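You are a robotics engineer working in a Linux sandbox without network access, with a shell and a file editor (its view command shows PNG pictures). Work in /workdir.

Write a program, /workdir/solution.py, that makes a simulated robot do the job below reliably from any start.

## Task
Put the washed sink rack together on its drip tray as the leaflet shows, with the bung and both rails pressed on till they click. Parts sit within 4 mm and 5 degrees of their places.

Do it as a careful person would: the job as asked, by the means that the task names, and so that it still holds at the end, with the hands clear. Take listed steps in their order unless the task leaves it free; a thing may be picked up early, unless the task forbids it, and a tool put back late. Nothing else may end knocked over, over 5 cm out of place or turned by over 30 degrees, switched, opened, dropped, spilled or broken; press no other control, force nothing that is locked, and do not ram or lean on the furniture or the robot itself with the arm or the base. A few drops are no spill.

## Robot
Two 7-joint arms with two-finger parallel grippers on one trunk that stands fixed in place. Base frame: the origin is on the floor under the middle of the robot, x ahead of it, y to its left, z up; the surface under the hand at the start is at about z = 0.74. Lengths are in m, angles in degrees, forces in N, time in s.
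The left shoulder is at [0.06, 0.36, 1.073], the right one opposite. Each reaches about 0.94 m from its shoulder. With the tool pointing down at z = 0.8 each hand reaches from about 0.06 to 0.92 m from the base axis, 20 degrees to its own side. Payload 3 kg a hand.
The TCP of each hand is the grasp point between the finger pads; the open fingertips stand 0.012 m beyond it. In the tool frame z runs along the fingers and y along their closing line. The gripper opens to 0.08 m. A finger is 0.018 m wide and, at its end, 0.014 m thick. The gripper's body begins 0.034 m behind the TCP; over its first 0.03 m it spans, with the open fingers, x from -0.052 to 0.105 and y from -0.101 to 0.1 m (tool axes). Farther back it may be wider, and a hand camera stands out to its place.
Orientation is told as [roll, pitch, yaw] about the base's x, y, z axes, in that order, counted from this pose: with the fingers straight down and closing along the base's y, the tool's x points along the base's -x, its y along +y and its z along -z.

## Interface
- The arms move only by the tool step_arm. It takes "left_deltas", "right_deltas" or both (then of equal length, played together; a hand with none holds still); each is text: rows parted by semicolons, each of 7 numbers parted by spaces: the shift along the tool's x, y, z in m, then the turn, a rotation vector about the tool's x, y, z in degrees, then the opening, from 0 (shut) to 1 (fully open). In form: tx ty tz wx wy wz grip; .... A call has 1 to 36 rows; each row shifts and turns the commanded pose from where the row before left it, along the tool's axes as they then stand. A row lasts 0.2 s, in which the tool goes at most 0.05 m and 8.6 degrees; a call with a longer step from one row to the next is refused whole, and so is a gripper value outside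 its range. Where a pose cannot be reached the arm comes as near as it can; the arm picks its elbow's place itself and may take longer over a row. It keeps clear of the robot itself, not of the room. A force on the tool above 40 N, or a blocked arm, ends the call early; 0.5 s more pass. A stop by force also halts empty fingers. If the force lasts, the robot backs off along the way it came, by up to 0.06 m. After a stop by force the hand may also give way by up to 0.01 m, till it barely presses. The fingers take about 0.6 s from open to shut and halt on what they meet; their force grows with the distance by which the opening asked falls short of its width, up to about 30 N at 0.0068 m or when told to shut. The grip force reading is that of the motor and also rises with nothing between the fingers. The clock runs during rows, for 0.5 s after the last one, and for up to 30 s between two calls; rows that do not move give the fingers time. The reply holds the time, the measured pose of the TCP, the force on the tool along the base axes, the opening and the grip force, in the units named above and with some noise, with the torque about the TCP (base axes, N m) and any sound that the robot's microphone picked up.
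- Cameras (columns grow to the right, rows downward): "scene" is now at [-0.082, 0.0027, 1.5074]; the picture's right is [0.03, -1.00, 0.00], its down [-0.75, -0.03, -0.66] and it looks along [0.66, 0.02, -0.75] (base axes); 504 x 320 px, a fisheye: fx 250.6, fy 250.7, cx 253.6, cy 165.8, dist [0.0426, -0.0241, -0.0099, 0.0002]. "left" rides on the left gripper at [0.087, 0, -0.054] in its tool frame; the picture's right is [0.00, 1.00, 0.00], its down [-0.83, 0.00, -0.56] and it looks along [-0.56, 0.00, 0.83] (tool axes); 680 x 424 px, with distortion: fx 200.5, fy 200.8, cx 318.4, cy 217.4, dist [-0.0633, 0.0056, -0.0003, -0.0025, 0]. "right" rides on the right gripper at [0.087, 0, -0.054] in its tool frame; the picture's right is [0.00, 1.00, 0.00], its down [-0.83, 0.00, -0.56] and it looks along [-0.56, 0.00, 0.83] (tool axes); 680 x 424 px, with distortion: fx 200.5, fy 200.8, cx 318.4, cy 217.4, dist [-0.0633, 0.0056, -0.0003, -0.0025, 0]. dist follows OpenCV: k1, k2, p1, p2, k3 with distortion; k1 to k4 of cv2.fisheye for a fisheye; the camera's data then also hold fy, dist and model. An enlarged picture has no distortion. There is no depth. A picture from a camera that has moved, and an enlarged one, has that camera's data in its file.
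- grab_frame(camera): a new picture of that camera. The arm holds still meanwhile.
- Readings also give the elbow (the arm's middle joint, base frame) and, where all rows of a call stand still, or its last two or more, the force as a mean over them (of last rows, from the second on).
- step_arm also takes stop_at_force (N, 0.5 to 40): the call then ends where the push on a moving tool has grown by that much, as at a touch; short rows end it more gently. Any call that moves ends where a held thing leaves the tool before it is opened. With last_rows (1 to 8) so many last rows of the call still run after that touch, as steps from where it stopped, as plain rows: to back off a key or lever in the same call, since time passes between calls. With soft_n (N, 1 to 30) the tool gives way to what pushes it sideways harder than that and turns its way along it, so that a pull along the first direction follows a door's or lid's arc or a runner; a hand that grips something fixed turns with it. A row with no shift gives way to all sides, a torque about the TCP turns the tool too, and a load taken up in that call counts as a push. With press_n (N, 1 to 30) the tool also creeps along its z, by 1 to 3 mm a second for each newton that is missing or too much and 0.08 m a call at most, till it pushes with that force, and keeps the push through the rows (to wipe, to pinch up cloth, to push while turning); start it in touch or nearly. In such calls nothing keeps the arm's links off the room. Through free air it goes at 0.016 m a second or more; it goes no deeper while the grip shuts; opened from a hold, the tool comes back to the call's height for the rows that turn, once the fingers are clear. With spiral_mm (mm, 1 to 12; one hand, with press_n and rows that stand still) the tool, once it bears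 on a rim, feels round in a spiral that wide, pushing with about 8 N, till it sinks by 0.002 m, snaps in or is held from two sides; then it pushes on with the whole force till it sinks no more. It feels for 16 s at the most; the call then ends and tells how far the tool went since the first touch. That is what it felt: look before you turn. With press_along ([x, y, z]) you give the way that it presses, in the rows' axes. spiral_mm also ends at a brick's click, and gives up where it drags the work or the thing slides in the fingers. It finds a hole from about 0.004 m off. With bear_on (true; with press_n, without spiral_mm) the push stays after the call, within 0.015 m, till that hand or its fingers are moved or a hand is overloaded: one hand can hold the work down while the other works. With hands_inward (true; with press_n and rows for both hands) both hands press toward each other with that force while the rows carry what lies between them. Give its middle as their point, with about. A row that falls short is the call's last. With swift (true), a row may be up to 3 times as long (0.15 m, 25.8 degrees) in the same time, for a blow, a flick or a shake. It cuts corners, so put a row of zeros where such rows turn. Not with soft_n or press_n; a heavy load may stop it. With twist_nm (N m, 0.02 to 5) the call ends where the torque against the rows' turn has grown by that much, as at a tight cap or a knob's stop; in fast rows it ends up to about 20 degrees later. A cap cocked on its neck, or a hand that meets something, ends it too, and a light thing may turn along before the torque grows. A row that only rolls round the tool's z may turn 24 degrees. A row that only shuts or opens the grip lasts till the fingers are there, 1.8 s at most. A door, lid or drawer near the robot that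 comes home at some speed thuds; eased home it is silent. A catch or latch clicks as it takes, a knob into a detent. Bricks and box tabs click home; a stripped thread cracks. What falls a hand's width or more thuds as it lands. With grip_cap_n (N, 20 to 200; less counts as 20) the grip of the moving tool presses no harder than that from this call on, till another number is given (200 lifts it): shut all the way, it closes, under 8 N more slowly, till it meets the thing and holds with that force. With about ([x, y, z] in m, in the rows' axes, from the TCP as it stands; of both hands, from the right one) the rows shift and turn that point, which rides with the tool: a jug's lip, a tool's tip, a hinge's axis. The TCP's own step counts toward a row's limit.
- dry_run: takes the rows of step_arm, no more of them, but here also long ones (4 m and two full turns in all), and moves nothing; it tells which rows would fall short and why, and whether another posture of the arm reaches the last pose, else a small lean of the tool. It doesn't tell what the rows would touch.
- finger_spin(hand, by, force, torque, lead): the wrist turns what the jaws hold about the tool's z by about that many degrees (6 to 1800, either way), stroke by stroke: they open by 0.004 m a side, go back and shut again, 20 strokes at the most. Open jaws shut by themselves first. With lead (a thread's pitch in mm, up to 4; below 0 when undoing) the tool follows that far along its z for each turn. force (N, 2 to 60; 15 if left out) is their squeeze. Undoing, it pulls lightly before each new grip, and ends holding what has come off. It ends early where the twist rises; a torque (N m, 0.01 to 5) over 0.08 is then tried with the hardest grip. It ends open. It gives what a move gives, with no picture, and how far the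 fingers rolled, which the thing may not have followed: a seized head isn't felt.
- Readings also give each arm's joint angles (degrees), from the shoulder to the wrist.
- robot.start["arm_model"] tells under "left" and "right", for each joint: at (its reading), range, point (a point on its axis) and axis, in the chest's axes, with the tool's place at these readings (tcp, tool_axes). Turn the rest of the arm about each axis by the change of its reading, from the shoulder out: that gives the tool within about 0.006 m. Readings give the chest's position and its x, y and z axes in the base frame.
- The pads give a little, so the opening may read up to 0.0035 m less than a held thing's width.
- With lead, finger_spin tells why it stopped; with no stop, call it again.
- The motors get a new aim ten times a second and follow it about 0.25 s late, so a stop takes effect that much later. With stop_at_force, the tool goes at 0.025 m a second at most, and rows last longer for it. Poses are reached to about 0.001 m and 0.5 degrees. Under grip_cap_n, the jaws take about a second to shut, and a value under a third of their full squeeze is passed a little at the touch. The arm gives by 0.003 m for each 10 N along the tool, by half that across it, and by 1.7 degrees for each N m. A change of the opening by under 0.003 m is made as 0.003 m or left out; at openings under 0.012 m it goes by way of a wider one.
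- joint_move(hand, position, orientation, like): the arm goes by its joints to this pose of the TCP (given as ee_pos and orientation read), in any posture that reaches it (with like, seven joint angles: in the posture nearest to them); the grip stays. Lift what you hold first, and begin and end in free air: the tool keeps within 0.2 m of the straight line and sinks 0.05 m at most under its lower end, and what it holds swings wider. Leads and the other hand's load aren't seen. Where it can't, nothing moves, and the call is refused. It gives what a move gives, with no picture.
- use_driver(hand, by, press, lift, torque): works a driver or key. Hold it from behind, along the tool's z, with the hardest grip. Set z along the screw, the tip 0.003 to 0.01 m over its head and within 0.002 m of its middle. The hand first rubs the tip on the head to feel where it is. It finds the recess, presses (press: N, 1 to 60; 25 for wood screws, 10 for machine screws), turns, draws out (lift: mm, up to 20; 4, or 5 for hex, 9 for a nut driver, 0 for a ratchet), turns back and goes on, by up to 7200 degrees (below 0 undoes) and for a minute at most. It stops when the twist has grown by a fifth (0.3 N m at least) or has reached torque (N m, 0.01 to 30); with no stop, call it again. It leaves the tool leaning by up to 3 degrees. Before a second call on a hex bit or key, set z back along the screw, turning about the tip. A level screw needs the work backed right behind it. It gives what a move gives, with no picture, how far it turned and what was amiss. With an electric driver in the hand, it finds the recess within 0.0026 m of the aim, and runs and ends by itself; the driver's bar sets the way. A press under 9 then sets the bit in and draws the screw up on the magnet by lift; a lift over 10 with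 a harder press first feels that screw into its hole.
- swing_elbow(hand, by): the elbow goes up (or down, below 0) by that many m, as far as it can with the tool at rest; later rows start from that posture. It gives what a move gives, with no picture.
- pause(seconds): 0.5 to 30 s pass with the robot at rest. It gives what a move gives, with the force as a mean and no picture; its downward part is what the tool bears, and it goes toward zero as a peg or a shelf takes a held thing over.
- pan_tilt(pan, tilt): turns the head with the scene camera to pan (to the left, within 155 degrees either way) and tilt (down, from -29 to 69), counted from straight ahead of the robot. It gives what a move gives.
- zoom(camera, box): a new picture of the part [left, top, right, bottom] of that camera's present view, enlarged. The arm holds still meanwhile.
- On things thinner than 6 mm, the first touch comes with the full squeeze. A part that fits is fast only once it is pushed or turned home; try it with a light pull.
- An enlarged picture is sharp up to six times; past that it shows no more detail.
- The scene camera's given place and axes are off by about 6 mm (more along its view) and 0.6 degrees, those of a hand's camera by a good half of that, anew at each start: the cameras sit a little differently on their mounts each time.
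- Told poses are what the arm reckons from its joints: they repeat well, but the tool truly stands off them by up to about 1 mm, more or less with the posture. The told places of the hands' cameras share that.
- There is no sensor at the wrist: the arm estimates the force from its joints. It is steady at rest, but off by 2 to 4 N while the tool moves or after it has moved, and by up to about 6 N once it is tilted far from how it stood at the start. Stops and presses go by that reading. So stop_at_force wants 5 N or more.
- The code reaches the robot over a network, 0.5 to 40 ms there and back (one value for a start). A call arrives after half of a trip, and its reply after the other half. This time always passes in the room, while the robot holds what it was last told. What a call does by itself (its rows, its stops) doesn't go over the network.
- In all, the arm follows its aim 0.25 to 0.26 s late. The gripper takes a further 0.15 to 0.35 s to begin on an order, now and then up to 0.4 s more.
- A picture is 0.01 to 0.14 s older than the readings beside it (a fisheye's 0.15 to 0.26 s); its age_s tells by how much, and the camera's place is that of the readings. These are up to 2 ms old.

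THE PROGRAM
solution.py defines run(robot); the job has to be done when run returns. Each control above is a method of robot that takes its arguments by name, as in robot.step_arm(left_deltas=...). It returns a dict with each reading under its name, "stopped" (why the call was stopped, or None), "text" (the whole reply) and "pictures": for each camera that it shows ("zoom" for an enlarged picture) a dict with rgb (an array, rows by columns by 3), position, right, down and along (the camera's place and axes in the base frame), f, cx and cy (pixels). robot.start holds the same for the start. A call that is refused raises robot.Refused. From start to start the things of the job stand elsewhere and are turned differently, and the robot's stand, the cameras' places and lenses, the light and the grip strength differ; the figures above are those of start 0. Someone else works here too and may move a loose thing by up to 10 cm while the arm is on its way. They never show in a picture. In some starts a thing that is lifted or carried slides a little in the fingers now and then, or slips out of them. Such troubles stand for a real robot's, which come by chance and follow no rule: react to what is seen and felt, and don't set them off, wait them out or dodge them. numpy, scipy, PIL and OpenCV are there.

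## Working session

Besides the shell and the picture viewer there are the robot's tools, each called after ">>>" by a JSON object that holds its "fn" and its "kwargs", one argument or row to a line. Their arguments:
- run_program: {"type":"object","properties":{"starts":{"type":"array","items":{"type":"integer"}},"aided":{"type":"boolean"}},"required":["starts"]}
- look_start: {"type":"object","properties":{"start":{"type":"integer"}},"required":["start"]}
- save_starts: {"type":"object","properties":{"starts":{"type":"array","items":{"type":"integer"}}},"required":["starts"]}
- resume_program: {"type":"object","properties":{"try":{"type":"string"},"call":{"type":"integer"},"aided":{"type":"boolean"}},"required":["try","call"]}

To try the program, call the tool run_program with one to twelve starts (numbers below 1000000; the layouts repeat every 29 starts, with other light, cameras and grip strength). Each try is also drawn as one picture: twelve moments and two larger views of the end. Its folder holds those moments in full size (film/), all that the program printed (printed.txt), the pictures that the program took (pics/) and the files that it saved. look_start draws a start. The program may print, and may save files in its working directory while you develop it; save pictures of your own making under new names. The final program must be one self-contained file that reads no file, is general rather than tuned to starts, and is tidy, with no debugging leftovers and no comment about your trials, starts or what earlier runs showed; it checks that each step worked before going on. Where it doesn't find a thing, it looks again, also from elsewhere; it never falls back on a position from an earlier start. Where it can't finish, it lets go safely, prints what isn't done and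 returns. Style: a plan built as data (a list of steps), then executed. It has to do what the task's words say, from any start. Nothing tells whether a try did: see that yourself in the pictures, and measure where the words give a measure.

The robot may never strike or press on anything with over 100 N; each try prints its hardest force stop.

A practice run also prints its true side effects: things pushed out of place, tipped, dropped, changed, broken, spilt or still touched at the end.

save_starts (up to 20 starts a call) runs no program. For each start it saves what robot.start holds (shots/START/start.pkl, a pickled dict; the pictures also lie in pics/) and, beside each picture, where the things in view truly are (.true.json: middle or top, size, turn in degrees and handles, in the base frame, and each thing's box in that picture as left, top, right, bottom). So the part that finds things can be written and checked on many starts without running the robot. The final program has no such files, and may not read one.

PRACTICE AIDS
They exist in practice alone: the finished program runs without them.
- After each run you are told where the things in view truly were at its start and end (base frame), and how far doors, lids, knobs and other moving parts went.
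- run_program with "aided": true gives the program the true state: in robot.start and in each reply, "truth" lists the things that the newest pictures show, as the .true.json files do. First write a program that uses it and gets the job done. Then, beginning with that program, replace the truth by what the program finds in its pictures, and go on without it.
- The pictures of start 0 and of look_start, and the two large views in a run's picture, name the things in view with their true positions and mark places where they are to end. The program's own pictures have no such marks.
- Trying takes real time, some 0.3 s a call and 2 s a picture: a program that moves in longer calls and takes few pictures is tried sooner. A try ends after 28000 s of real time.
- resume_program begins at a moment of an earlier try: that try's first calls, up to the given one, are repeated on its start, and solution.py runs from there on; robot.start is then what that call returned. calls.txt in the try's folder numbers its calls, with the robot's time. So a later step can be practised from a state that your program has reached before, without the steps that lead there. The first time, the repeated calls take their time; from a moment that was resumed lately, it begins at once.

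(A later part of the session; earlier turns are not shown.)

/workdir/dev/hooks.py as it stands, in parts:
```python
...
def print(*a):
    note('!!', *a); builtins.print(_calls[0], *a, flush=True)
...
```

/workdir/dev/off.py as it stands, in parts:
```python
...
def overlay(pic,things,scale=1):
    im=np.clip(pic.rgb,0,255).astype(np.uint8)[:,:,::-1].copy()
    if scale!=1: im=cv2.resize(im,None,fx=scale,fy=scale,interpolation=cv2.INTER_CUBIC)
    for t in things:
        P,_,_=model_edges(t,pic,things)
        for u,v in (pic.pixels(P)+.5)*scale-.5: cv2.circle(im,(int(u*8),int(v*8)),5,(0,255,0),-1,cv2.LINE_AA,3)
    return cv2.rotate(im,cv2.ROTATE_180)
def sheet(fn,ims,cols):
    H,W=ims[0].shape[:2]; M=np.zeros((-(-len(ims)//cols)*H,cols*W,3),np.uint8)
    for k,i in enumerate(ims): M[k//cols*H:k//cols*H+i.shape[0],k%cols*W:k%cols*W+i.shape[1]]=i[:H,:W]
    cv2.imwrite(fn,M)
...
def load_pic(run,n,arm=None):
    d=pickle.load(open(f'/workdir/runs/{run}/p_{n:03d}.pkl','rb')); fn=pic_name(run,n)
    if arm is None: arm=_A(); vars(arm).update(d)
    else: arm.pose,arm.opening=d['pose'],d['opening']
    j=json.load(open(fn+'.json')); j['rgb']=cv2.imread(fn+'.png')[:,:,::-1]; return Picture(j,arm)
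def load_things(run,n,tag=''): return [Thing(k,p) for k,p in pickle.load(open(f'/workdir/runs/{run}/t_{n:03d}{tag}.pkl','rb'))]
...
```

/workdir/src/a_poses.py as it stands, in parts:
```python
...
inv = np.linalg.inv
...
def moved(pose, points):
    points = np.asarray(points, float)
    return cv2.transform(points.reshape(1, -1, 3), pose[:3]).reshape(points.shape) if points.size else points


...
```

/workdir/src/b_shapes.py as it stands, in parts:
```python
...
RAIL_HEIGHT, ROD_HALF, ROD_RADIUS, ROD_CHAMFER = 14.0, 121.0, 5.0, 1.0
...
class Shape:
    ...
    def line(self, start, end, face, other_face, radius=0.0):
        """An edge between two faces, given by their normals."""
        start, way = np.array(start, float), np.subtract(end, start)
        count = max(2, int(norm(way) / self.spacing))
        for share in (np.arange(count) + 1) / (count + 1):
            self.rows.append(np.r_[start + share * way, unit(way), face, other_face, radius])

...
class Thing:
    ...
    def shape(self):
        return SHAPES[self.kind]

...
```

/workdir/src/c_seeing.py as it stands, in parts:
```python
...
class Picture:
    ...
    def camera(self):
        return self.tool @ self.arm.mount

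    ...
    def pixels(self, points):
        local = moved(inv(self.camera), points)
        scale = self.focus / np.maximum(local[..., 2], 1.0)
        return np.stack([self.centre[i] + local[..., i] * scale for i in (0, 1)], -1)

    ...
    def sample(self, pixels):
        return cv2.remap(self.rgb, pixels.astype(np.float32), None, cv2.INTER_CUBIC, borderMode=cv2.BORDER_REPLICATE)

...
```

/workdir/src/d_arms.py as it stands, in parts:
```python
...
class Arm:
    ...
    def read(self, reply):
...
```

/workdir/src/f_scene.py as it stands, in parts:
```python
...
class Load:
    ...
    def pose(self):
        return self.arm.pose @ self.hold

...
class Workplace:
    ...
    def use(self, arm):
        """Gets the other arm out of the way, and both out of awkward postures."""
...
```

```bash
cd /workdir; cat dev/hooks.py; cat dev/build.py; cat dev/slides.py
```

```text
# ======================= development hooks =======================
import pickle, base64, time, zlib, builtins, traceback
np.set_printoptions(precision=1, suppress=True, linewidth=200)
_calls = [0]; _shown = [0]
def note(*a):
    with open('notes.txt', 'a') as o: builtins.print(_calls[0], *[round(float(x), 2) if isinstance(x, (float, np.floating)) else x for x in a], file=o)
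def print(*a):
    note('!!', *a); builtins.print(_calls[0], *a, flush=True)
def show(pic, things, tag=''):
    im = np.clip(pic.rgb, 0, 255).astype(np.uint8)[:, :, ::-1].copy()
    for t in things:
        P, _, _ = model_edges(t, pic, things)
        for u, v in pic.pixels(P): cv2.circle(im, (int(u * 8), int(v * 8)), 5, (0, 255, 0), -1, cv2.LINE_AA, 3)
    cv2.imwrite('o_%03d%s.jpg' % (_calls[0], tag), cv2.rotate(im, cv2.ROTATE_180))
    pickle.dump([(t.kind, t.pose) for t in things], open('t_%03d%s.pkl' % (_calls[0], tag), 'wb'))
_look = Arm.look
def _spy_look(a, *x, **k):
    pic = _look(a, *x, **k)
    pickle.dump(dict(pose=a.pose, opening=a.opening, mount=a.mount, told_mount=a.told_mount, zoom=a.zoom, table_colour=a.table_colour, side=a.side), open('p_%03d.pkl' % _calls[0], 'wb'))
    return pic
Arm.look = _spy_look
class _Spy:
    def __init__(s, r): s._r = r; s.start = r.start; s.Refused = r.Refused
    def __getattr__(s, n):
        f = getattr(s._r, n)
        def g(**k):
            _calls[0] += 1
            r = f(**k)
            with open('replies.txt', 'a') as o: o.write('%d %s %s\n   %s\n' % (_calls[0], n, {a: (b if len(str(b)) < 60 else '%d rows' % len(str(b).split(';'))) for a, b in k.items()}, r['text'].replace('\n', ' ')))
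            for h in re.findall('heard:.*', r['text']): note('  ', h)
            if r.get('stopped') and 'stop_at_force' not in k: note('STOPPED', r['stopped'][:200])
            return r
        return g
def _dump(job, i):
    st = dict(i=i, calls=_calls[0], things=[(t.kind, t.pose) for t in job.things], placed={n: job.things.index(t) for n, t in job.placed.items()},
              active=job.active and job.active.side, arms={s: {k: v for k, v in vars(a).items() if k not in ('robot', 'lens')} for s, a in job.arms.items()},
              lens={s: {k: v for k, v in a.lens.items() if k != 'rgb'} for s, a in job.arms.items()},
              dropped=[job.things.index(t) for t in job.dropped if t in job.things], begun=job.things.index(job.begun) if job.begun in job.things else None)
    pickle.dump(st, open('state_%02d_call%d.pkl' % (i, _calls[0]), 'wb'))
def _load(robot, st):
    job = Job.__new__(Job); job.robot = robot; job.arms = {}; job.load = None
    for s, d in st['arms'].items():
        a = Arm.__new__(Arm); vars(a).update(d); a.robot = robot; a.easy_joints = d.get('easy_joints', [0, -10, 0, 130, 0, 60, 0]); a.joints = d.get('joints', a.easy_joints); a.lens = st['lens'][s]; job.arms[s] = a
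    job.things = [Thing(k, p) for k, p in st['things']]; job.placed = {n: job.things[i] for n, i in st['placed'].items()}
    job.active = job.arms.get(st['active']); job.confirmed = []; job.dropped = {job.things[i] for i in st.get('dropped', [])}; job.begun = None if st.get('begun') is None else job.things[st['begun']]; _calls[0] = st['calls']
    return job
def run(robot):
    robot = _Spy(robot); t0 = time.time()
    try:
        if STATE:
            st = pickle.loads(zlib.decompress(base64.b64decode(STATE))); job = _load(robot, st); first = st['i']
        else:
            job = Job(robot); job.survey(); first = 0
        for i in range(first, LAST):
            _dump(job, i); note('==', PLAN[i].name); job.do(PLAN[i])
        _dump(job, LAST)
        if LAST == len(PLAN): job.withdraw()
    except Exception:
        print(traceback.format_exc()[-700:])
    print('real', round(time.time() - t0), 'placed', len(job.placed) - 1)
import sys,glob,base64,zlib,re
# usage: build.py final | build.py LAST [state.pkl] [extra.py]
def source(dev):
    out=[]
    for l in ''.join(open(f).read() for f in sorted(glob.glob('/workdir/src/*.py'))).split('\n'):
        if l.endswith('#dev') and not dev or l.endswith('#final') and dev: continue
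        out.append(re.sub(r'  #(dev|final)$','',l))
    return '\n'.join(out)
if __name__=='__main__':
    a=sys.argv[1:]; parts=[source(a[0]!='final')]
    if a[0]!='final':
        st=[x for x in a if x.endswith('.pkl')]
        parts+=[open('/workdir/dev/hooks.py').read(),'LAST = %d\nSTATE = %r\n'%(int(a[0]),base64.b64encode(zlib.compress(open(st[0],'rb').read())).decode() if st else '')]
        parts+=[open(x).read() for x in a if x.endswith('.py')]
    open('/workdir/solution.py','w').write(''.join(parts))
import sys,re
for r in sys.argv[1:]:
    print(r); out=''
    for l in open(r+'/notes.txt'):
        l=re.sub(r' +',' ',l.strip()).replace('[ ','[').replace(' ]',']'); w=l.split(' ',1)[1] if ' ' in l else ''
        if w.startswith('=='): print(out); out=l.split()[0]+' '+w[3:]+':'
        elif w.startswith('SLID'): out+=' <%.0f,%.1f>'%tuple(map(float,w.split()[-2:]))
        elif w.startswith('in hand'): v=re.search(r'\[(.*)\] (\S+)',w); x=[float(a) for a in v[1].split()]; out+=' h(%g %g %g|%s)'%(x[0],x[2],x[4],v[2][1:])
        elif w.startswith('second'): v=re.search(r'\[(.*)\] (\S+)',w); x=[float(a) for a in v[1].split()]; out+=' 2(%g %g %g|%s~%s)'%(x[0],x[2],x[4],v[2][1:],w.split()[-1])
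        elif w.startswith('down'): out+=' d%.0f'%float(re.search(r'\[(.*?)\]',w)[1].split()[2])
        elif re.match('SPIRAL|RETRY|SAGGED|FINGERTIPS|LOST|!!',w): out+=' '+w.split()[0][:4]
    print(out)
```

```bash
cd /workdir; cat > /tmp/v.py <<'E'
import cv2,numpy as np
r='/workdir/runs/060_start265/'
ims=[cv2.imread(r+n) for n in ('o_218h.jpg','o_261h.jpg','o_303h.jpg','o_276.jpg')]
print([i.shape for i in ims])
H,W=ims[0].shape[:2]
M=np.zeros((2*H,2*W,3),np.uint8)
for k,i in enumerate(ims): M[k//2*H:k//2*H+i.shape[0],k%2*W:k%2*W+i.shape[1]]=i[:H,:W]
cv2.imwrite('/tmp/m.png',M)
E
python3 /tmp/v.py; sed -n 160,240p runs/060_start265/notes.txt | cut -c1-170 | grep -v sees
```

```text
[(423, 680, 3), (423, 680, 3), (423, 680, 3), (423, 680, 3)]
195 LOST rod [749.9 393.7 759. ]
201 rack [-0.8  0.2  0.3] -0.13 [774.9  99.6] 0.74 1437
201   fallen rod [750.3 392.9 758.5] [-0.1  0.9 -0.3] [76. 74. 72. 71. 71. 70.] 0.44
207   fallen rod [750.3 392.8 758.6] [-0.1  0.8  0.5] [72. 70. 67. 65. 65. 65.] 0.45
207 take rod left 6.0 [29.   3.8  7. ] [-81.8   5.9 -27.4   0. ] [-91.4   7.6 -36.    0. ]
212   slide [ 0. -0.  0.]
212 before take [-0.1  3.4 -0.1 -0.   0.   0.1] 0.57 123
215 gripped 9.0 [ 0.9 -0.   0.3  0.2 -0.2 -0.5] [1.4 0.  2.7]
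218   slide [  0.  -20.8   0.1]
218 in hand [-21.7   1.3  -2.5   0.1  -0.   -0.1] 0.52 64
218 rack [-1.  -0.9  0.9] -0.1 [773.8  98.7] 0.84 193
218 base [-0.   0.1  0. ] -0.0 0.85 142
223 down [ 0.3 -0.9 -1.7] [ 1.1 -0.8  5.2]
227 rack [0.2 0.3 0.6] 0.09 [774.1  99. ] 0.81 174
227 after [ 9.4  0.1  8.2  0.4  0.  -0.5] 0.38 77
227 !! rod 2: the rod 2 does not sit in its place
228 take rod left 2.5 [30.   1.1  7.9] [-90.5   0.3 -16.    0. ] [-89.9   0.  -32.    0. ]
233   slide [ 0. -0. -0.]
233 before take [ 5.8 -8.  -0.8  0.  -0.1  0.5] 0.61 168
236 gripped 0.0 [-0.5  0.   0.2 -0.3  0.1  0.3] [-0.6 -1.3  1. ]
236 !! rod 2: the rod is not in the fingers
238 LOST rod [843.5 139.9 796.8]
244 rack [-0.2  0.2  0. ] 0.03 [775.4  99.8] 0.68 3207
244   fallen rod [824.3 155.8 777. ] [-0.2  0.9  0.3] [51. 50. 50. 50. 49. 49.] 0.53
250   fallen rod [834.6 155.1 776.8] [ 0.2 -0.5 -0.8] [55. 53. 53. 53. 53. 52.] 0.45
250 take rod left 9.1 [61.   3.3  7.2] [-89.7   5.2 -23.9   0. ] [-88.7  -7.6 -32.    0. ]
255   slide [-0.   0.6  0.1]
255 before take [ 0.7  1.3 -0.1 -0.1 -0.  -0.5] 0.56 173
258 gripped 9.1 [-0.5  0.1  0.5 -0.2 -0.1  0.2] [-0.6 -0.1  0.9]
261   slide [-0.  19.8 -0.1]
261 in hand [18.3  0.9 -2.6 -0.   0.1 -0.1] 0.64 66
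261 rack [ 0.6 -0.4  0.9] -0.15 [776.2  99.7] 0.83 252
261 base [0.  0.  0.1] 0.01 0.87 128
266 down [ 1.1  0.5 -1.3] [0.7 0.4 3.7]
270 rack [-0.4  0.1  1. ] -0.08 [775.7  99.8] 0.87 153
270 after [-6.3 -0.3 -2.5 -1.3 -0.   2.6] 0.71 93
270 !! rod 2: the rod 2 does not sit in its place
271 take rod left 2.0 [30. -0.  6.] [-87.4  -0.9  -8.    0. ] [-90.1  -0.1 -40.    0. ]
276   slide [ -0.3 -20.2   0.4]
276 before take [-20.7  -8.4  -1.    0.1   0.5  -3.3] 0.49 135
278 gripped 16.6 [  0.6   2.6 -10.2  -0.3  -0.2  -0.2] [ 0.2 -1.2  2.3]
278 !! rod 2: the rod is not in the fingers
278 !! GAVE UP the rod 2 failed 5 times
280 LOST rod [830.8 114.1 786.4]
286 rack [ 0.9 -0.  -0.1] -0.07 [777.5  99.7] 0.67 3282
286   fallen rod [829.5 113.  777.2] [ 0.2 -1.   0.1] [56. 55. 55. 55. 54. 53.] 0.5
292   fallen rod [829.7 113.1 777.2] [0.2 0.4 0.9] [58. 56. 56. 55. 55. 55.] 0.51
292 == rod 3
292 take rod left 5.1 [-29.5  -1.9   3.5] [-92.6  -6.7 -27.6   0. ] [-93.7   7.1  -4.2   0. ]
297   slide [-0.2 -2.3  0.5]
297 before take [ 0.7  4.3  0.5 -0.1  0.  -0.2] 0.6 140
300 gripped 9.4 [ 0.7  0.6  0.2  0.  -0.1 -0.7] [1.  0.4 3.4]
303   slide [ -0.1 -19.8  -0.1]
303 in hand [-20.4   1.2  -2.5   0.2   0.   -0.2] 0.46 66
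303 rack [ 1.4 -0.5  0.8] -1.11 [778.2  99.7] 0.63 425
303 base [0.1 0.1 0. ] 0.0 0.81 230
308 down [-0.6 -1.  -1.5] [-2.1  0.   2.3]
312 rack [-0.4  0.2  0.8] -0.22 [777.7 100. ] 0.68 345
312 after [-0.   0.  -0.   0.  -0.  -0.3] 0.44 110
312 == rod 4
312 take rod left 2.3 [30. -0.  8.] [-80.3  -0.    0.    0. ] [-91.5  -0.8 -32.    0. ]
```

View /tmp/m.png

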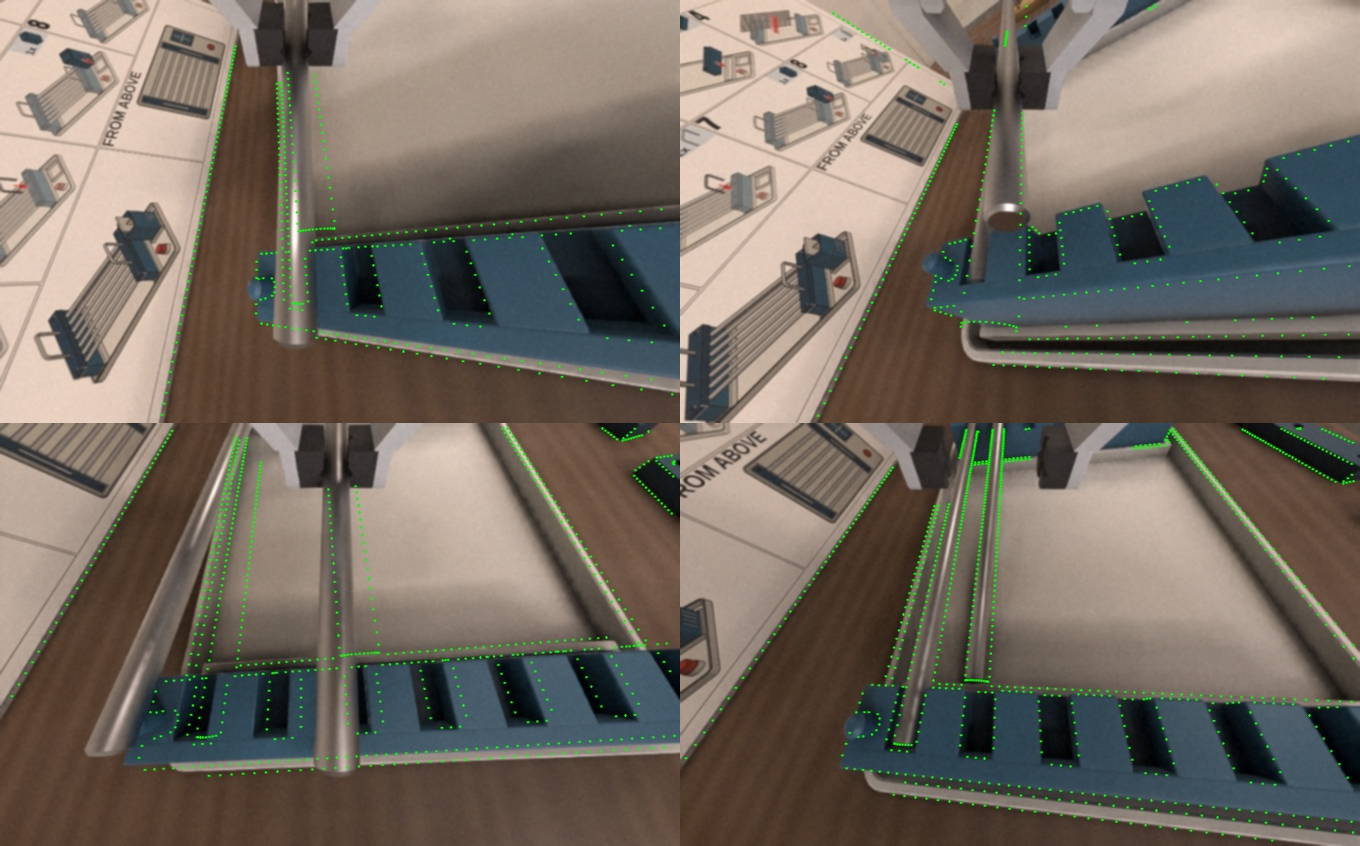

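```bash
cd /workdir; cat > dev/t_slide.py <<'E'
exec(open('/workdir/dev/off.py').read())
import matplotlib; matplotlib.use('Agg')
def prof(rod,picture):
    eye = moved(inv(rod.pose), picture.camera[:3, 3])
    way, ticks = np.sign(eye[0]), np.arange(-45, 45, 0.2)
    angles = np.arctan2(eye[2], eye[1]) + np.radians(np.linspace(-75, 75, 31))
    arc = np.c_[np.full(len(angles), way * (ROD_HALF - ROD_CHAMFER)), ROD_RADIUS * np.cos(angles), ROD_RADIUS * np.sin(angles)]
    return picture.sample(picture.pixels(moved(rod.pose, arc + way * ticks[:, None, None] * X))), eye
run='060_start265'
ims=[]
for n,tag in ((218,'h'),(261,'h'),(303,'h'),(276,''),(172,'h')):
    pic=load_pic(run,n); th=load_things(run,n,tag); rod=th[-1]
    c,eye=prof(rod,pic); print(n,eye,(inv(pic.tool)@rod.pose)[:3,3])
    ov=overlay(pic,[rod],2)
    px=(pic.size-1-pic.pixels(rod.pose[:3,3]+np.sign(eye[0])*100*rod.pose[:3,0]))*2
    x0=int(np.clip(px[0]-150,0,ov.shape[1]-300)); y0=int(np.clip(px[1]-250,0,ov.shape[0]-500))
    strip=cv2.resize(np.clip(c,0,255).astype(np.uint8)[:,:,::-1],(100,500)); cv2.line(strip,(0,250),(12,250),(0,0,255),1)
    ims.append(np.hstack([ov[y0:y0+500,x0:x0+300],strip]))
sheet('/tmp/m.png',ims,3)
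E
python3 dev/t_slide.py 2>&1 | tail
```

```text
Traceback (most recent call last):
  File "/workdir/dev/t_slide.py", line 2, in <module>
    import matplotlib; matplotlib.use('Agg')
    ^^^^^^^^^^^^^^^^^
ModuleNotFoundError: No module named 'matplotlib'
```

View /tmp/m.png

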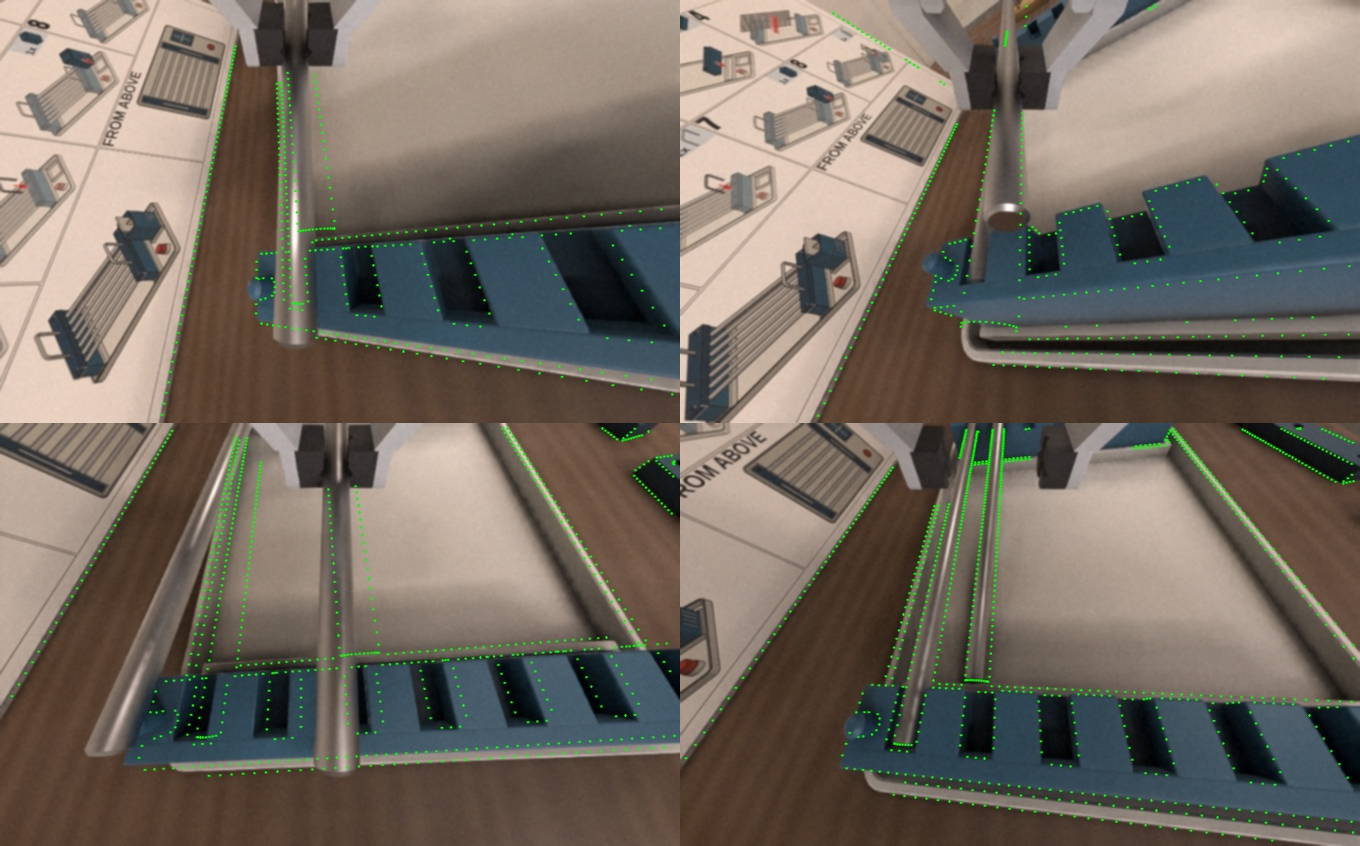

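```bash
cd /workdir; sed -i '/matplotlib/d' dev/t_slide.py; python3 dev/t_slide.py 2>&1 | tail
```

```text
218 [123.83  25.48  61.23] [-52.23   3.33   1.58]
261 [126.32  21.55  40.45] [-40.59  -2.25  12.6 ]
303 [-122.65  -23.59   58.01] [-50.78   3.23  -2.4 ]
276 [127.61   7.18 106.02] [-49.97   1.    55.84]
172 [108.32  -0.18  49.11] [-29.53   0.29   0.1 ]
```

View /tmp/m.png

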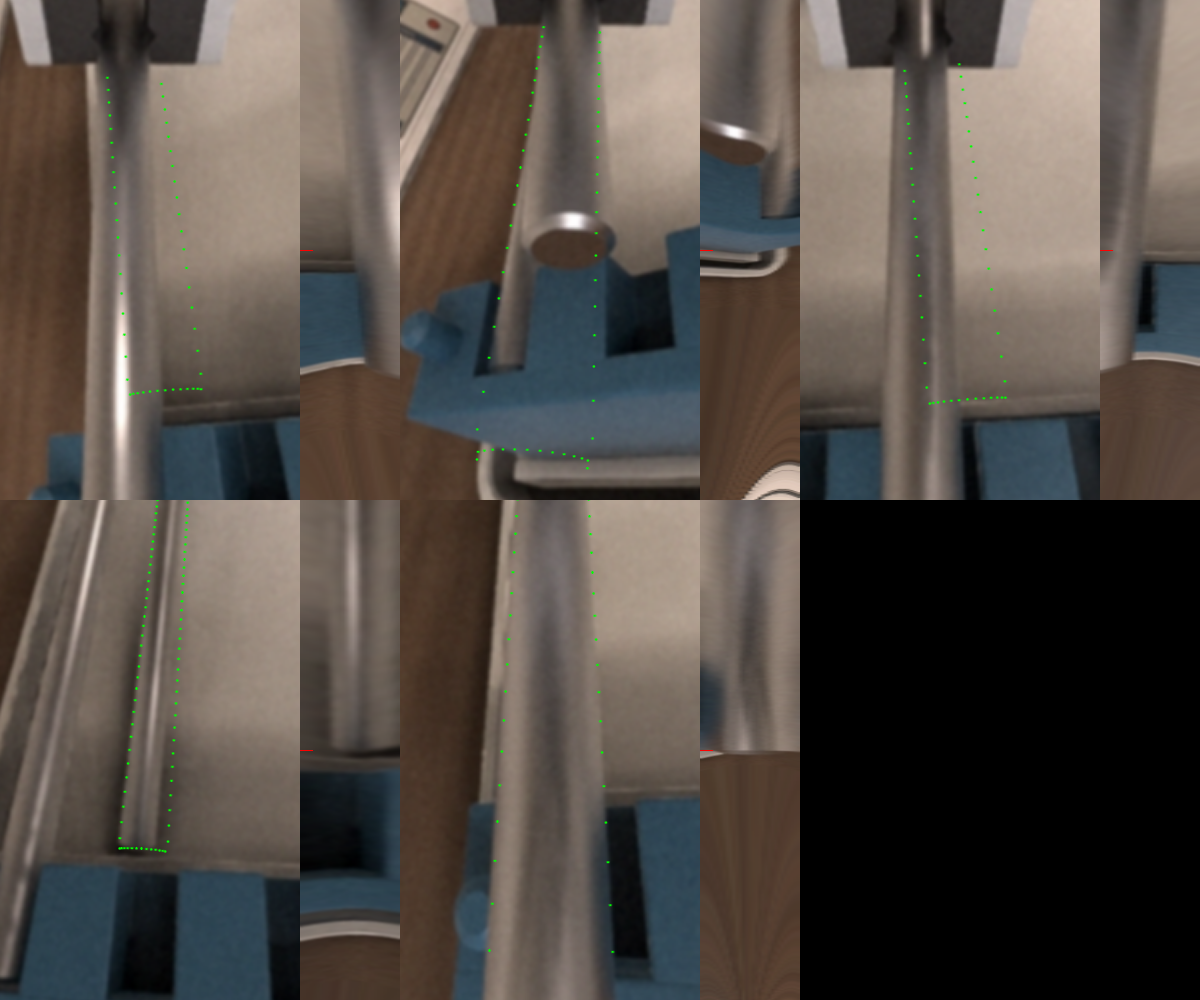

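```bash
cd /workdir; grep -n "STOPPED\|!!" runs/060_start276/notes.txt runs/060_start284/notes.txt runs/060_start1001/notes.txt | cut -c1-260; ls runs/061_start228 | head -30; tail -30 runs/061_start228/notes.txt | cut -c1-200
```

```text
runs/060_start276/notes.txt:58:56 !! right end: let fall on purpose
runs/060_start276/notes.txt:102:103 !! left end: let fall on purpose
runs/060_start276/notes.txt:170:193 !! rod 2: let fall on purpose
runs/060_start276/notes.txt:249:299 !! rod 6: let fall on purpose
runs/060_start276/notes.txt:295:366 !! left rail: let fall on purpose
runs/060_start276/notes.txt:324:406 STOPPED stopped in row 19 (left hand): the force on the tool passed its limit at 40 N (the readings are from after the stop); the commanded pose is now the measured one
runs/060_start276/notes.txt:357:450 STOPPED stopped in row 2 (left hand): it sank and bears again, or is held from two sides; the commanded pose is now the measured one
runs/060_start276/notes.txt:364:467 !! right rail: the right rail does not sit in its place
runs/060_start276/notes.txt:433:554 !! right hoop: let fall on purpose
runs/060_start276/notes.txt:484:628 !! divider: let fall on purpose
runs/060_start276/notes.txt:507:677 !! real 1475 placed 16
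runs/060_start284/notes.txt:59:56 !! right end: let fall on purpose
runs/060_start284/notes.txt:95:103 !! left end: let fall on purpose
runs/060_start284/notes.txt:143:171 !! rod 2: let fall on purpose
runs/060_start284/notes.txt:224:280 !! rod 6: let fall on purpose
runs/060_start284/notes.txt:273:346 !! left rail: let fall on purpose
runs/060_start284/notes.txt:362:473 !! right hoop: let fall on purpose
runs/060_start284/notes.txt:412:551 !! divider: let fall on purpose
runs/060_start284/notes.txt:434:600 !! real 1274 placed 16
runs/060_start1001/notes.txt:58:56 !! right end: let fall on purpose
runs/060_start1001/notes.txt:102:103 !! left end: let fall on purpose
runs/060_start1001/notes.txt:168:192 !! rod 2: let fall on purpose
runs/060_start1001/notes.txt:198:236 STOPPED stopped in row 7 (left hand): the held thing left the tool; the commanded pose is now the measured one
runs/060_start1001/notes.txt:199:236 !! rod 3: the left arm was stopped: stopped in row 7 (left hand): the held thing left the tool; the commanded pose is now the measured one
runs/060_start1001/notes.txt:262:323 !! rod 6: let fall on purpose
runs/060_start1001/notes.txt:309:391 !! left rail: let fall on purpose
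runs/060_start1001/notes.txt:401:523 !! right hoop: let fall on purpose
runs/060_start1001/notes.txt:449:587 !! divider: let fall on purpose
runs/060_start1001/notes.txt:459:619 !! divider: no hand can get at the divider
runs/060_start1001/notes.txt:476:654 !! real 1390 placed 16
calls.txt
film
film.png
pics
printed.txt
solution.pytail: cannot open 'runs/061_start228/notes.txt' for reading: No such file or directory
```

```bash
cd /workdir; sed -n 295,385p runs/060_start276/notes.txt | grep -v "sees" | cut -c1-170; grep -E "^(40[0-9]|44[4-9]|45[0-9]|46[0-7]) " runs/060_start276/track.txt | cut -c1-200; cat runs/061_start228/printed.txt | tail
```

```text
366 !! left rail: let fall on purpose
368 LOST rail [641.5 222.2 740. ]
374 rack [-0.4 -0.5  0.2] 0.15 [775.   99.7] 0.6 2478
374   fallen rail [629.6 211.3 757.6] [-0.1 -0.2  1. ] [117. 107. 103.  94.  95.  93.] 0.77
380   fallen rail [629.8 211.3 757.9] [-0.1 -0.2  1. ] [125. 126. 115. 108. 110.  98.] 0.76
380 take rail left 0.6 [ 0. -0. 16.] [-63.2   0.5 -12.6   0. ] [-0.1 -0.   0.   0. ]
385 before take [ 0.7 -0.3  0.6  0.   0.  -0. ] 0.91 228
388 gripped 23.1 [-0.4 -0.2  1.4 -0.1  0.1  0.1] [-1.1 -2.6  0.3]
391 in hand [-0.   0.5 -0.6 -0.1  0.3  0.2] 0.88 106
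391 rack [-0.3  0.2  0.9] -0.07 [774.5  99.9] 0.71 263
391 base [-0.1 -0.   0.1] -0.01 0.79 171
396 down [ 0.5 -0.1  1. ] [-1.5 -0.1  3.5]
397    heard: snap
397 pressed [ 1.5  0.4 -0.2] 1
401 rack [ 1.3 -0.   0.5] -0.08 [775.6  99.8] 0.7 224
401 after [-0.4  0.5  0.2 -0.  -0.   0. ] 0.94 228
401 == right rail
401 slide 3.31 1.19 [ -3.7 -28.4  -0. ]
406 STOPPED stopped in row 19 (left hand): the force on the tool passed its limit at 40 N (the readings are from after the stop); the commanded pose is now the measured o
409 slid [  1.8 -10.7   0.2   0.   -0.   -0.7] 0.56
409 take rail left 1.3 [-20.  -0.  18.] [-68.9   0.    0.   -0. ] [-180.3   -0.     0.     0. ]
414 before take [-0.3 -0.2  0.1  0.  -0.  -0.1] 0.57 228
417 gripped 23.1 [ 0.   1.1  0.7 -0.1 -0.2 -0.1] [ 1.  -0.3  0.9]
420 in hand [-0.1  0.3 -0.4 -0.1  0.1 -0.1] 0.55 104
420 rack [ 2.  -1.   0.9] 0.03 [777.5  98.8] 0.75 385
420 base [ 0.  -0.1 -0.1] -0.02 0.84 138
425 down [ 1.2 -0.4  3.3] [1.8 0.1 6.2]
426 pressed [ 3.  -1.5  3.5] 0
426 RETRY
430 in hand [ 0.3  0.2 -1.  -0.1  1.7  0.2] 0.59 102
430 rack [ 0.2 -0.2  0.2] 0.01 [777.8  98.6] 0.66 545
430 base [ 0.5 -0.2  0.1] 0.0 0.75 130
435 down [ 1.7 -0.4  5.4] [-0.6  0.2  0.6]
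436 down [ 1.4 -0.2  5.1] [-1.  -0.7  0.4]
437 in hand [11.7  0.1  0.6 -1.5  3.2  0. ] 0.69 102
437 SPIRAL
439 down [ 8.8 -0.9  4.5] [-0.2 -2.1  1.8]
439 RETRY
442 in hand [ 1.8  0.1  0.8 -0.   1.7  0. ] 0.67 102
442 rack [ 0.2 -0.5 -0. ] -0.04 [778.   98.1] 0.77 297
442 base [ 0.2 -0.2  0. ] -0.01 0.81 108
447 down [ 1.6 -0.7  9.1] [ 1.2 -1.6  2.2]
448 down [ 1.4 -0.7  9.1] [0.2 1.4 2.9]
449 in hand [ 0.7  0.  -0.3 -0.   0.7 -0. ] 0.72 101
449 SPIRAL
450 STOPPED stopped in row 2 (left hand): it sank and bears again, or is held from two sides; the commanded pose is now the measured one
451 down [ 7.5 -3.2  3.5] [0.9 0.3 1. ]
452 pressed [ 8.8 -4.6  3.4] 0
455 FINGERTIPS
461 FINGERTIPS
467 rack [0.  0.2 1. ] 0.12 [777.9  98.3] 0.64 390
467 after [ 7.7 -5.9  4.3 -0.1 -3.1 -0.5] 0.65 220
467 !! right rail: the right rail does not sit in its place
468 take rail left 1.1 [-10.  -0.  16.] [-180.6   -0.2   -3.1    0. ] [-180.2    0.     0.    -0. ]
473 before take [ 7.2  0.2  0.5 -0.   0.  -0. ] 0.84 228
476 gripped 23.1 [ 0.7 -0.3  0.9  0.  -0.1  0.2] [-1.  -1.6 -0.5]
479 in hand [ 0.4  0.4 -0.8 -0.1  0.6  0.1] 0.89 101
479 rack [ 0.1 -0.3  0.1] -0.11 [778.2  98. ] 0.65 443
479 base [ 0.2 -0.2  0.1] -0.04 0.76 132
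483 down [ 0.6 -0.6  1.5] [-1.1  0.6  4.9]
484    heard: snap
484 pressed [ 1.9 -1.3  0.5] 1
488 rack [ 1.1 -0.2  0.7] 0.22 [779.   97.8] 0.7 410
488 after [-0.  -0.9  0.1  0.   0.  -0. ] 0.94 190
488 == left hoop
488 take hoop right 1.6 [ 1.1  0.  61.2] [  7.    2.  -15.9   0. ] [ -0.1  -0.  -16.    0. ]
400 left [-0.1  0.  25. ] [ 0.3 -0.2 -1.2] [-0.3  0.  -0.2] 28.1 [-0.8 -0.7 -0.1] {} False
402 left [-175.6 -268.2  106.5] [ 1.2  0.2 -0.5] [-0.5 -0.1  0.3] 79.8 [ 0.2 -0.9  0.8] {} False
404 left [0. 0. 0.] [ 1.2  0.2 -0.5] [-0.5 -0.1  0.3] 0.0 [ 0.1 -0.8  0.8] {} False
405 left [   1.6   -7.7 -167.3] [0.7 0.1 0.1] [-0.4  0.1  0.3] 0.0 [ 0.4 -0.4  0.2] {} False
406 left [ -3.7 -28.4  -0. ] [ 3.3  8.3 -6.6] [-0.1 -0.1  0.3] 9.9 [ 0.9 -0.7 -0.2] {'press_n': 10} True
407 left [ 0.  0. 40.] [ 0.4  0.7 -0.3] [-0.1 -0.   0. ] 0.0 [-0.1 -0.4 -1. ] {} False
408 left [0. 0. 0.] [ 0.5  0.7 -0.4] [-0.1 -0.   0. ] 49.7 [-0.1 -0.4 -1.1] {} False
444 left [  0.   0. -18.] [ 0.3  1.1 -0. ] [ 0.4 -0.3 -0.3] 23.1 [ 0.7 -0.3 -0.2] {'stop_at_force': 10} False
445 left [-0.3 -1.1  0. ] [ 0.2  0.2 -0.2] [-0.   0.3  0.2] 23.1 [ 0.1 -0.8  0.5] {} False
446 left [-0.2 -0.2  0.2] [-0.3 -0.5  0.2] [-0.1 -0.2  0.2] 23.1 [-0.3 -0.8  0.7] {} False
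447 left [  0.   0. -15.] [ 1.3 -0.7 10.5] [-0.1 -1.1  0.1] 23.1 [ 1.2 -1.6  2.2] {'stop_at_force': 8} True
448 left [  0.   -0.  -10.5] [ 1.2 -0.7 10.7] [-0.2 -0.7  0.1] 23.1 [0.2 1.4 2.9] {'stop_at_force': 11} True
450 left [0. 0. 0.] [ 6.1 -3.  -6.9] [-0.  -1.7 -0.1] 23.1 [-0.8 -0.   8.2] {'press_n': 10, 'spiral_mm': 5, 'press_along': [0.12511087167924334, 0.03357129260594079, 0.9915746255831813]} True
451 left [ 0.   0.  -5.5] [-0.1 -0.1  5.4] [-0.  -0.1 -0. ] 23.1 [0.9 0.3 1. ] {'stop_at_force': 8} True
452 left [  0.   0. -29.] [ 1.2 -1.2 28.9] [-0.5 -0.1 -0.2] 23.1 [-1.1 -1.   3.7] {'stop_at_force': 28} True
453 left [0. 0. 0.] [ 0.2 -0.9 -0.2] [-0.1 -0.1 -0.2] 23.1 [ 0.9 -1.4  3.3] {} False
454 left [0. 0. 0.] [ 0.2 -0.9 -0.2] [-0.1 -0.1 -0.2] 28.1 [ 0.9 -1.2  0.2] {} False
455 left [ 2.4 -0.8 24.9] [ 0.6 -0.6 -1.3] [-0.1 -0.1 -0.2] 28.1 [ 0.8 -0.5  1.2] {} False
456 left [0. 0. 0.] [ 0.6 -0.5 -1.3] [-0.1 -0.1 -0.2] 0.0 [ 0.8 -0.4  1.2] {} False
457 left [33.6 -1.4 -4.2] [ 0.5 -0.8 -0.7] [ 0.1 -0.3 -0.2] 0.0 [-1.1  0.   0.8] {} False
458 left [  0.   0. -29.] [ 4.  -2.3 20.5] [ 0.1 -1.2 -0.1] 0.0 [-0.1 -2.   2.3] {'stop_at_force': 28} True
459 left [ 0.  0. 40.] [ 2.4 -2.4 -0.9] [ 0.1 -1.1 -0.1] 0.0 [-1.4 -0.9  0.9] {} False
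460 left [-2.4  2.4  0.9] [ 0.4  0.6 -0.4] [-0.1  0.  -0.1] 0.0 [-0.7 -0.9  2.2] {} False
461 left [0. 0. 0.] [ 0.4  0.6 -0.4] [-0.1  0.  -0.1] 49.7 [-1.  -0.9  2.6] {} False
462 left [0. 0. 0.] [ 0.4  0.6 -0.4] [-0.1  0.  -0.1] 0.0 [-1.1 -0.9  2.6] {} False
463 left [  0.    0.  -31.5] [ 0.1  0.5 -0.7] [-0.1  0.  -0.1] 0.0 [ 0.4 -0.6 -0.2] {} False
464 left [  0.   0. -29.] [ 3.4 -1.9 20.3] [-0.2 -1.  -0. ] 0.0 [-11.1   3.2  30.2] {'stop_at_force': 35} False
465 left [ 0.  0. 40.] [ 0.4  0.2 -0.5] [-0.1  0.  -0.1] 0.0 [ 0.8 -0.9 -0.2] {} False
466 left [0. 0. 0.] [ 0.4  0.2 -0.6] [-0.1  0.  -0.1] 49.9 [ 0.9 -1.1 -0.2] {} False
{'name': 'clamp rail', 'centre': [0.575, 0.232, 0.747], 'size': [0.024, 0.2, 0.014], 'yaw': 17.0, 'tilt': 0, 'foot_top_z': [0.74, 0.754]}
{'name': 'clamp rail', 'centre': [0.62, 0.019, 0.747], 'size': [0.024, 0.2, 0.014], 'yaw': -169.0, 'tilt': 180, 'foot_top_z': [0.74, 0.754]}
```

```bash
cd /workdir; grep -A1 -E "^40[56] " runs/060_start276/replies.txt | cut -c1-1500; grep -c . runs/048_start25/calls.txt; grep -n -i "press_n\|stop" runs/048_start25/calls.txt | cut -c1-200 | head -20; grep -l "slide [0-9]" runs/0[3-6]*/notes.txt | wc -l; grep -h -A3 " slide [0-9]" runs/0[3-6]*/notes.txt | grep -E "slide|slid|STOP" | cut -c1-140 | tail -80
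```

```text
405 step_arm {'left_deltas': '11 rows'}
   t: 875.3 left_ee_pos: [0.602, -0.0264, 0.7731] left_orientation: [-0.2, -0.3, -67.9] left_force: [0.5, -0.4, 0.1] left_mean force: [0.39, -0.36, 0.16] left_moment: [0.19, -0.22, 0.0] left_opening: 0.0 left_grip_force: 34.1 left_joint angles: [41.1, 45.2, -6.1, 98.3, 7.8, 36.8, -37.3] left_elbow: [0.2779, 0.1809, 1.238] right_ee_pos: [0.4806, -0.4697, 1.02] right_orientation: [-0.1, 0.3, -0.2] right_force: [0.5, -1.5, 2.6] right_mean force: [0.49, -1.44, 2.63] right_moment: [0.15, 0.01, 0.03] right_opening: 0.0289 right_grip_force: 0.1 right_joint angles: [15.8, -18.0, -29.8, 143.5, -11.3, 53.0, -5.7] right_elbow: [0.0429, -0.4071, 1.3959] left joints allow a turn about the tool's z of: [200.0, -180.0] chest position: [0.0, -0.0, 1.073] chest axes: [[1.0, 0.0, 0.0], [0.0, 1.0, 0.0], [0.0, 0.0, 1.0]] head pan, tilt: [-17.1, 45.8]
406 step_arm {'left_deltas': '21 rows', 'press_n': 10}
   t: 879.5 left_ee_pos: [0.6009, -0.0467, 0.7664] left_orientation: [0.1, -0.1, -67.9] left_force: [0.9, -0.7, -0.2] left_moment: [0.27, -0.02, -0.04] left_opening: 0.0099 left_grip_force: 0.1 left_joint angles: [42.4, 47.5, -6.0, 94.9, 7.2, 37.8, -35.2] left_elbow: [0.2788, 0.1722, 1.2258] right_ee_pos: [0.4806, -0.4696, 1.02] right_orientation: [-0.1, 0.3, -0.2] right_force: [0.6, -1.4, 2.6] right_moment: [0.13, 0.01, 0.04] right_opening: 0.0289 right_grip_force: 0.1 right_joint angles: [15.8, -18.0, -29.8, 143.5, -11.3, 53.0, -5.7] right_elbow: [0.0429, -0.4071, 1.3959] left joints allow a turn about the tool's z of: [200.0, -180.0] chest position: [0.0, -0.0, 1.073] chest axes: [[1.0, 0.0, 0.0], [0.0, 1.0, 0.0], [0.0, 0.0, 1.0]] head pan, tilt: [-17.1, 45.8] stops so far: 1, the hardest at 40 N stopped in row 19 (left hand): the force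 on the tool passed its limit at 40 N (the readings are from after the stop); the commanded pose is now the measured one
433
17
296 slide 7.97 4.08 [-14.1 -24.9  -0. ]
306 slid [ 1.4 -2.4  1.1 -0.   0.  -0.8] 0.94
306 slide 4.08 3.31 [-14.4 -24.7   0. ]
289 slide 6.87 3.68 [-14.2 -24.9  -0. ]
300 slid [ 1.8 -1.6  1.4  0.   0.  -0. ] 0.93
300 slide 3.87 2.9 [-14.2 -24.9  -0. ]
345 slide 3.4 1.32 [-22.3  18.    0. ]
293 slide 5.26 2.97 [-17.9  22.4   0. ]
304 slid [ 0.7 -2.1  0.   0.   0.  -0. ] 0.25
324 slide 5.19 2.08 [ 5.6 24.4  0. ]
272 slide 3.31 1.14 [ -3.7 -28.4  -0. ]
273 slide 4.07 1.32 [-20.2  20.3   0. ]
269 slide 3.94 1.33 [-9.3 23.2  0. ]
287 slide 4.99 2.73 [ -9.9 -26.9  -0. ]
296 slid [ 0.1 -1.  -0.1  0.  -0.  -0.4] 0.95
302 slide 5.26 2.97 [-17.8  22.4   0. ]
312 slid [-4.2 -3.8  0.5  0.   0.   0.4] 0.9
312 slide 3.44 1.32 [-17.9  22.3   0. ]
381 slide 4.07 1.33 [-20.2  20.3  -0. ]
310 slide 25.0 4.06 [-14.1 -25.    0. ]
319 slid [ 1.  -0.8  1.1 -0.   0.  -0.5] 0.94
319 slide 4.06 3.41 [-14.3 -24.8   0. ]
293 slide 4.07 1.32 [-20.2  20.3  -0. ]
365 slide 3.0 0.94 [-20.7  19.9   0. ]
266 slide 3.06 0.93 [-20.6  19.9  -0. ]
426 slide 3.51 1.33 [-22.3  18.    0. ]
401 slide 3.31 1.19 [ -3.7 -28.4  -0. ]
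```

```bash
cd /workdir; sed -n 1,5p runs/048_start25/calls.txt | cut -c1-250; cat runs/048_start25/printed.txt; grep -h "STOPPED" runs/0[3-6]*/notes.txt | grep -v "held thing\|sank\|held from\|click\|snap" | cut -c1-120 | sort | uniq -c | sort -rn | head -20; grep -l "force on the tool passed" runs/0[3-6]*/notes.txt
```

```text
1 3.1 s step_arm
2 7.3 s step_arm
3 7.3 s zoom
4 10.8 s step_arm
5 10.8 s zoom
The rack is together.
      1 57 STOPPED stopped in row 5 (right hand): the force on the tool passed its limit at 40 N (the readings are from after th
      1 406 STOPPED stopped in row 19 (left hand): the force on the tool passed its limit at 40 N (the readings are from after t
      1 279 STOPPED stopped in row 8 (left hand): the force on the tool passed its limit at 40 N (the readings are from after th
runs/042_start73/notes.txt
runs/060_start276/notes.txt
runs/060_start5127/notes.txt
```

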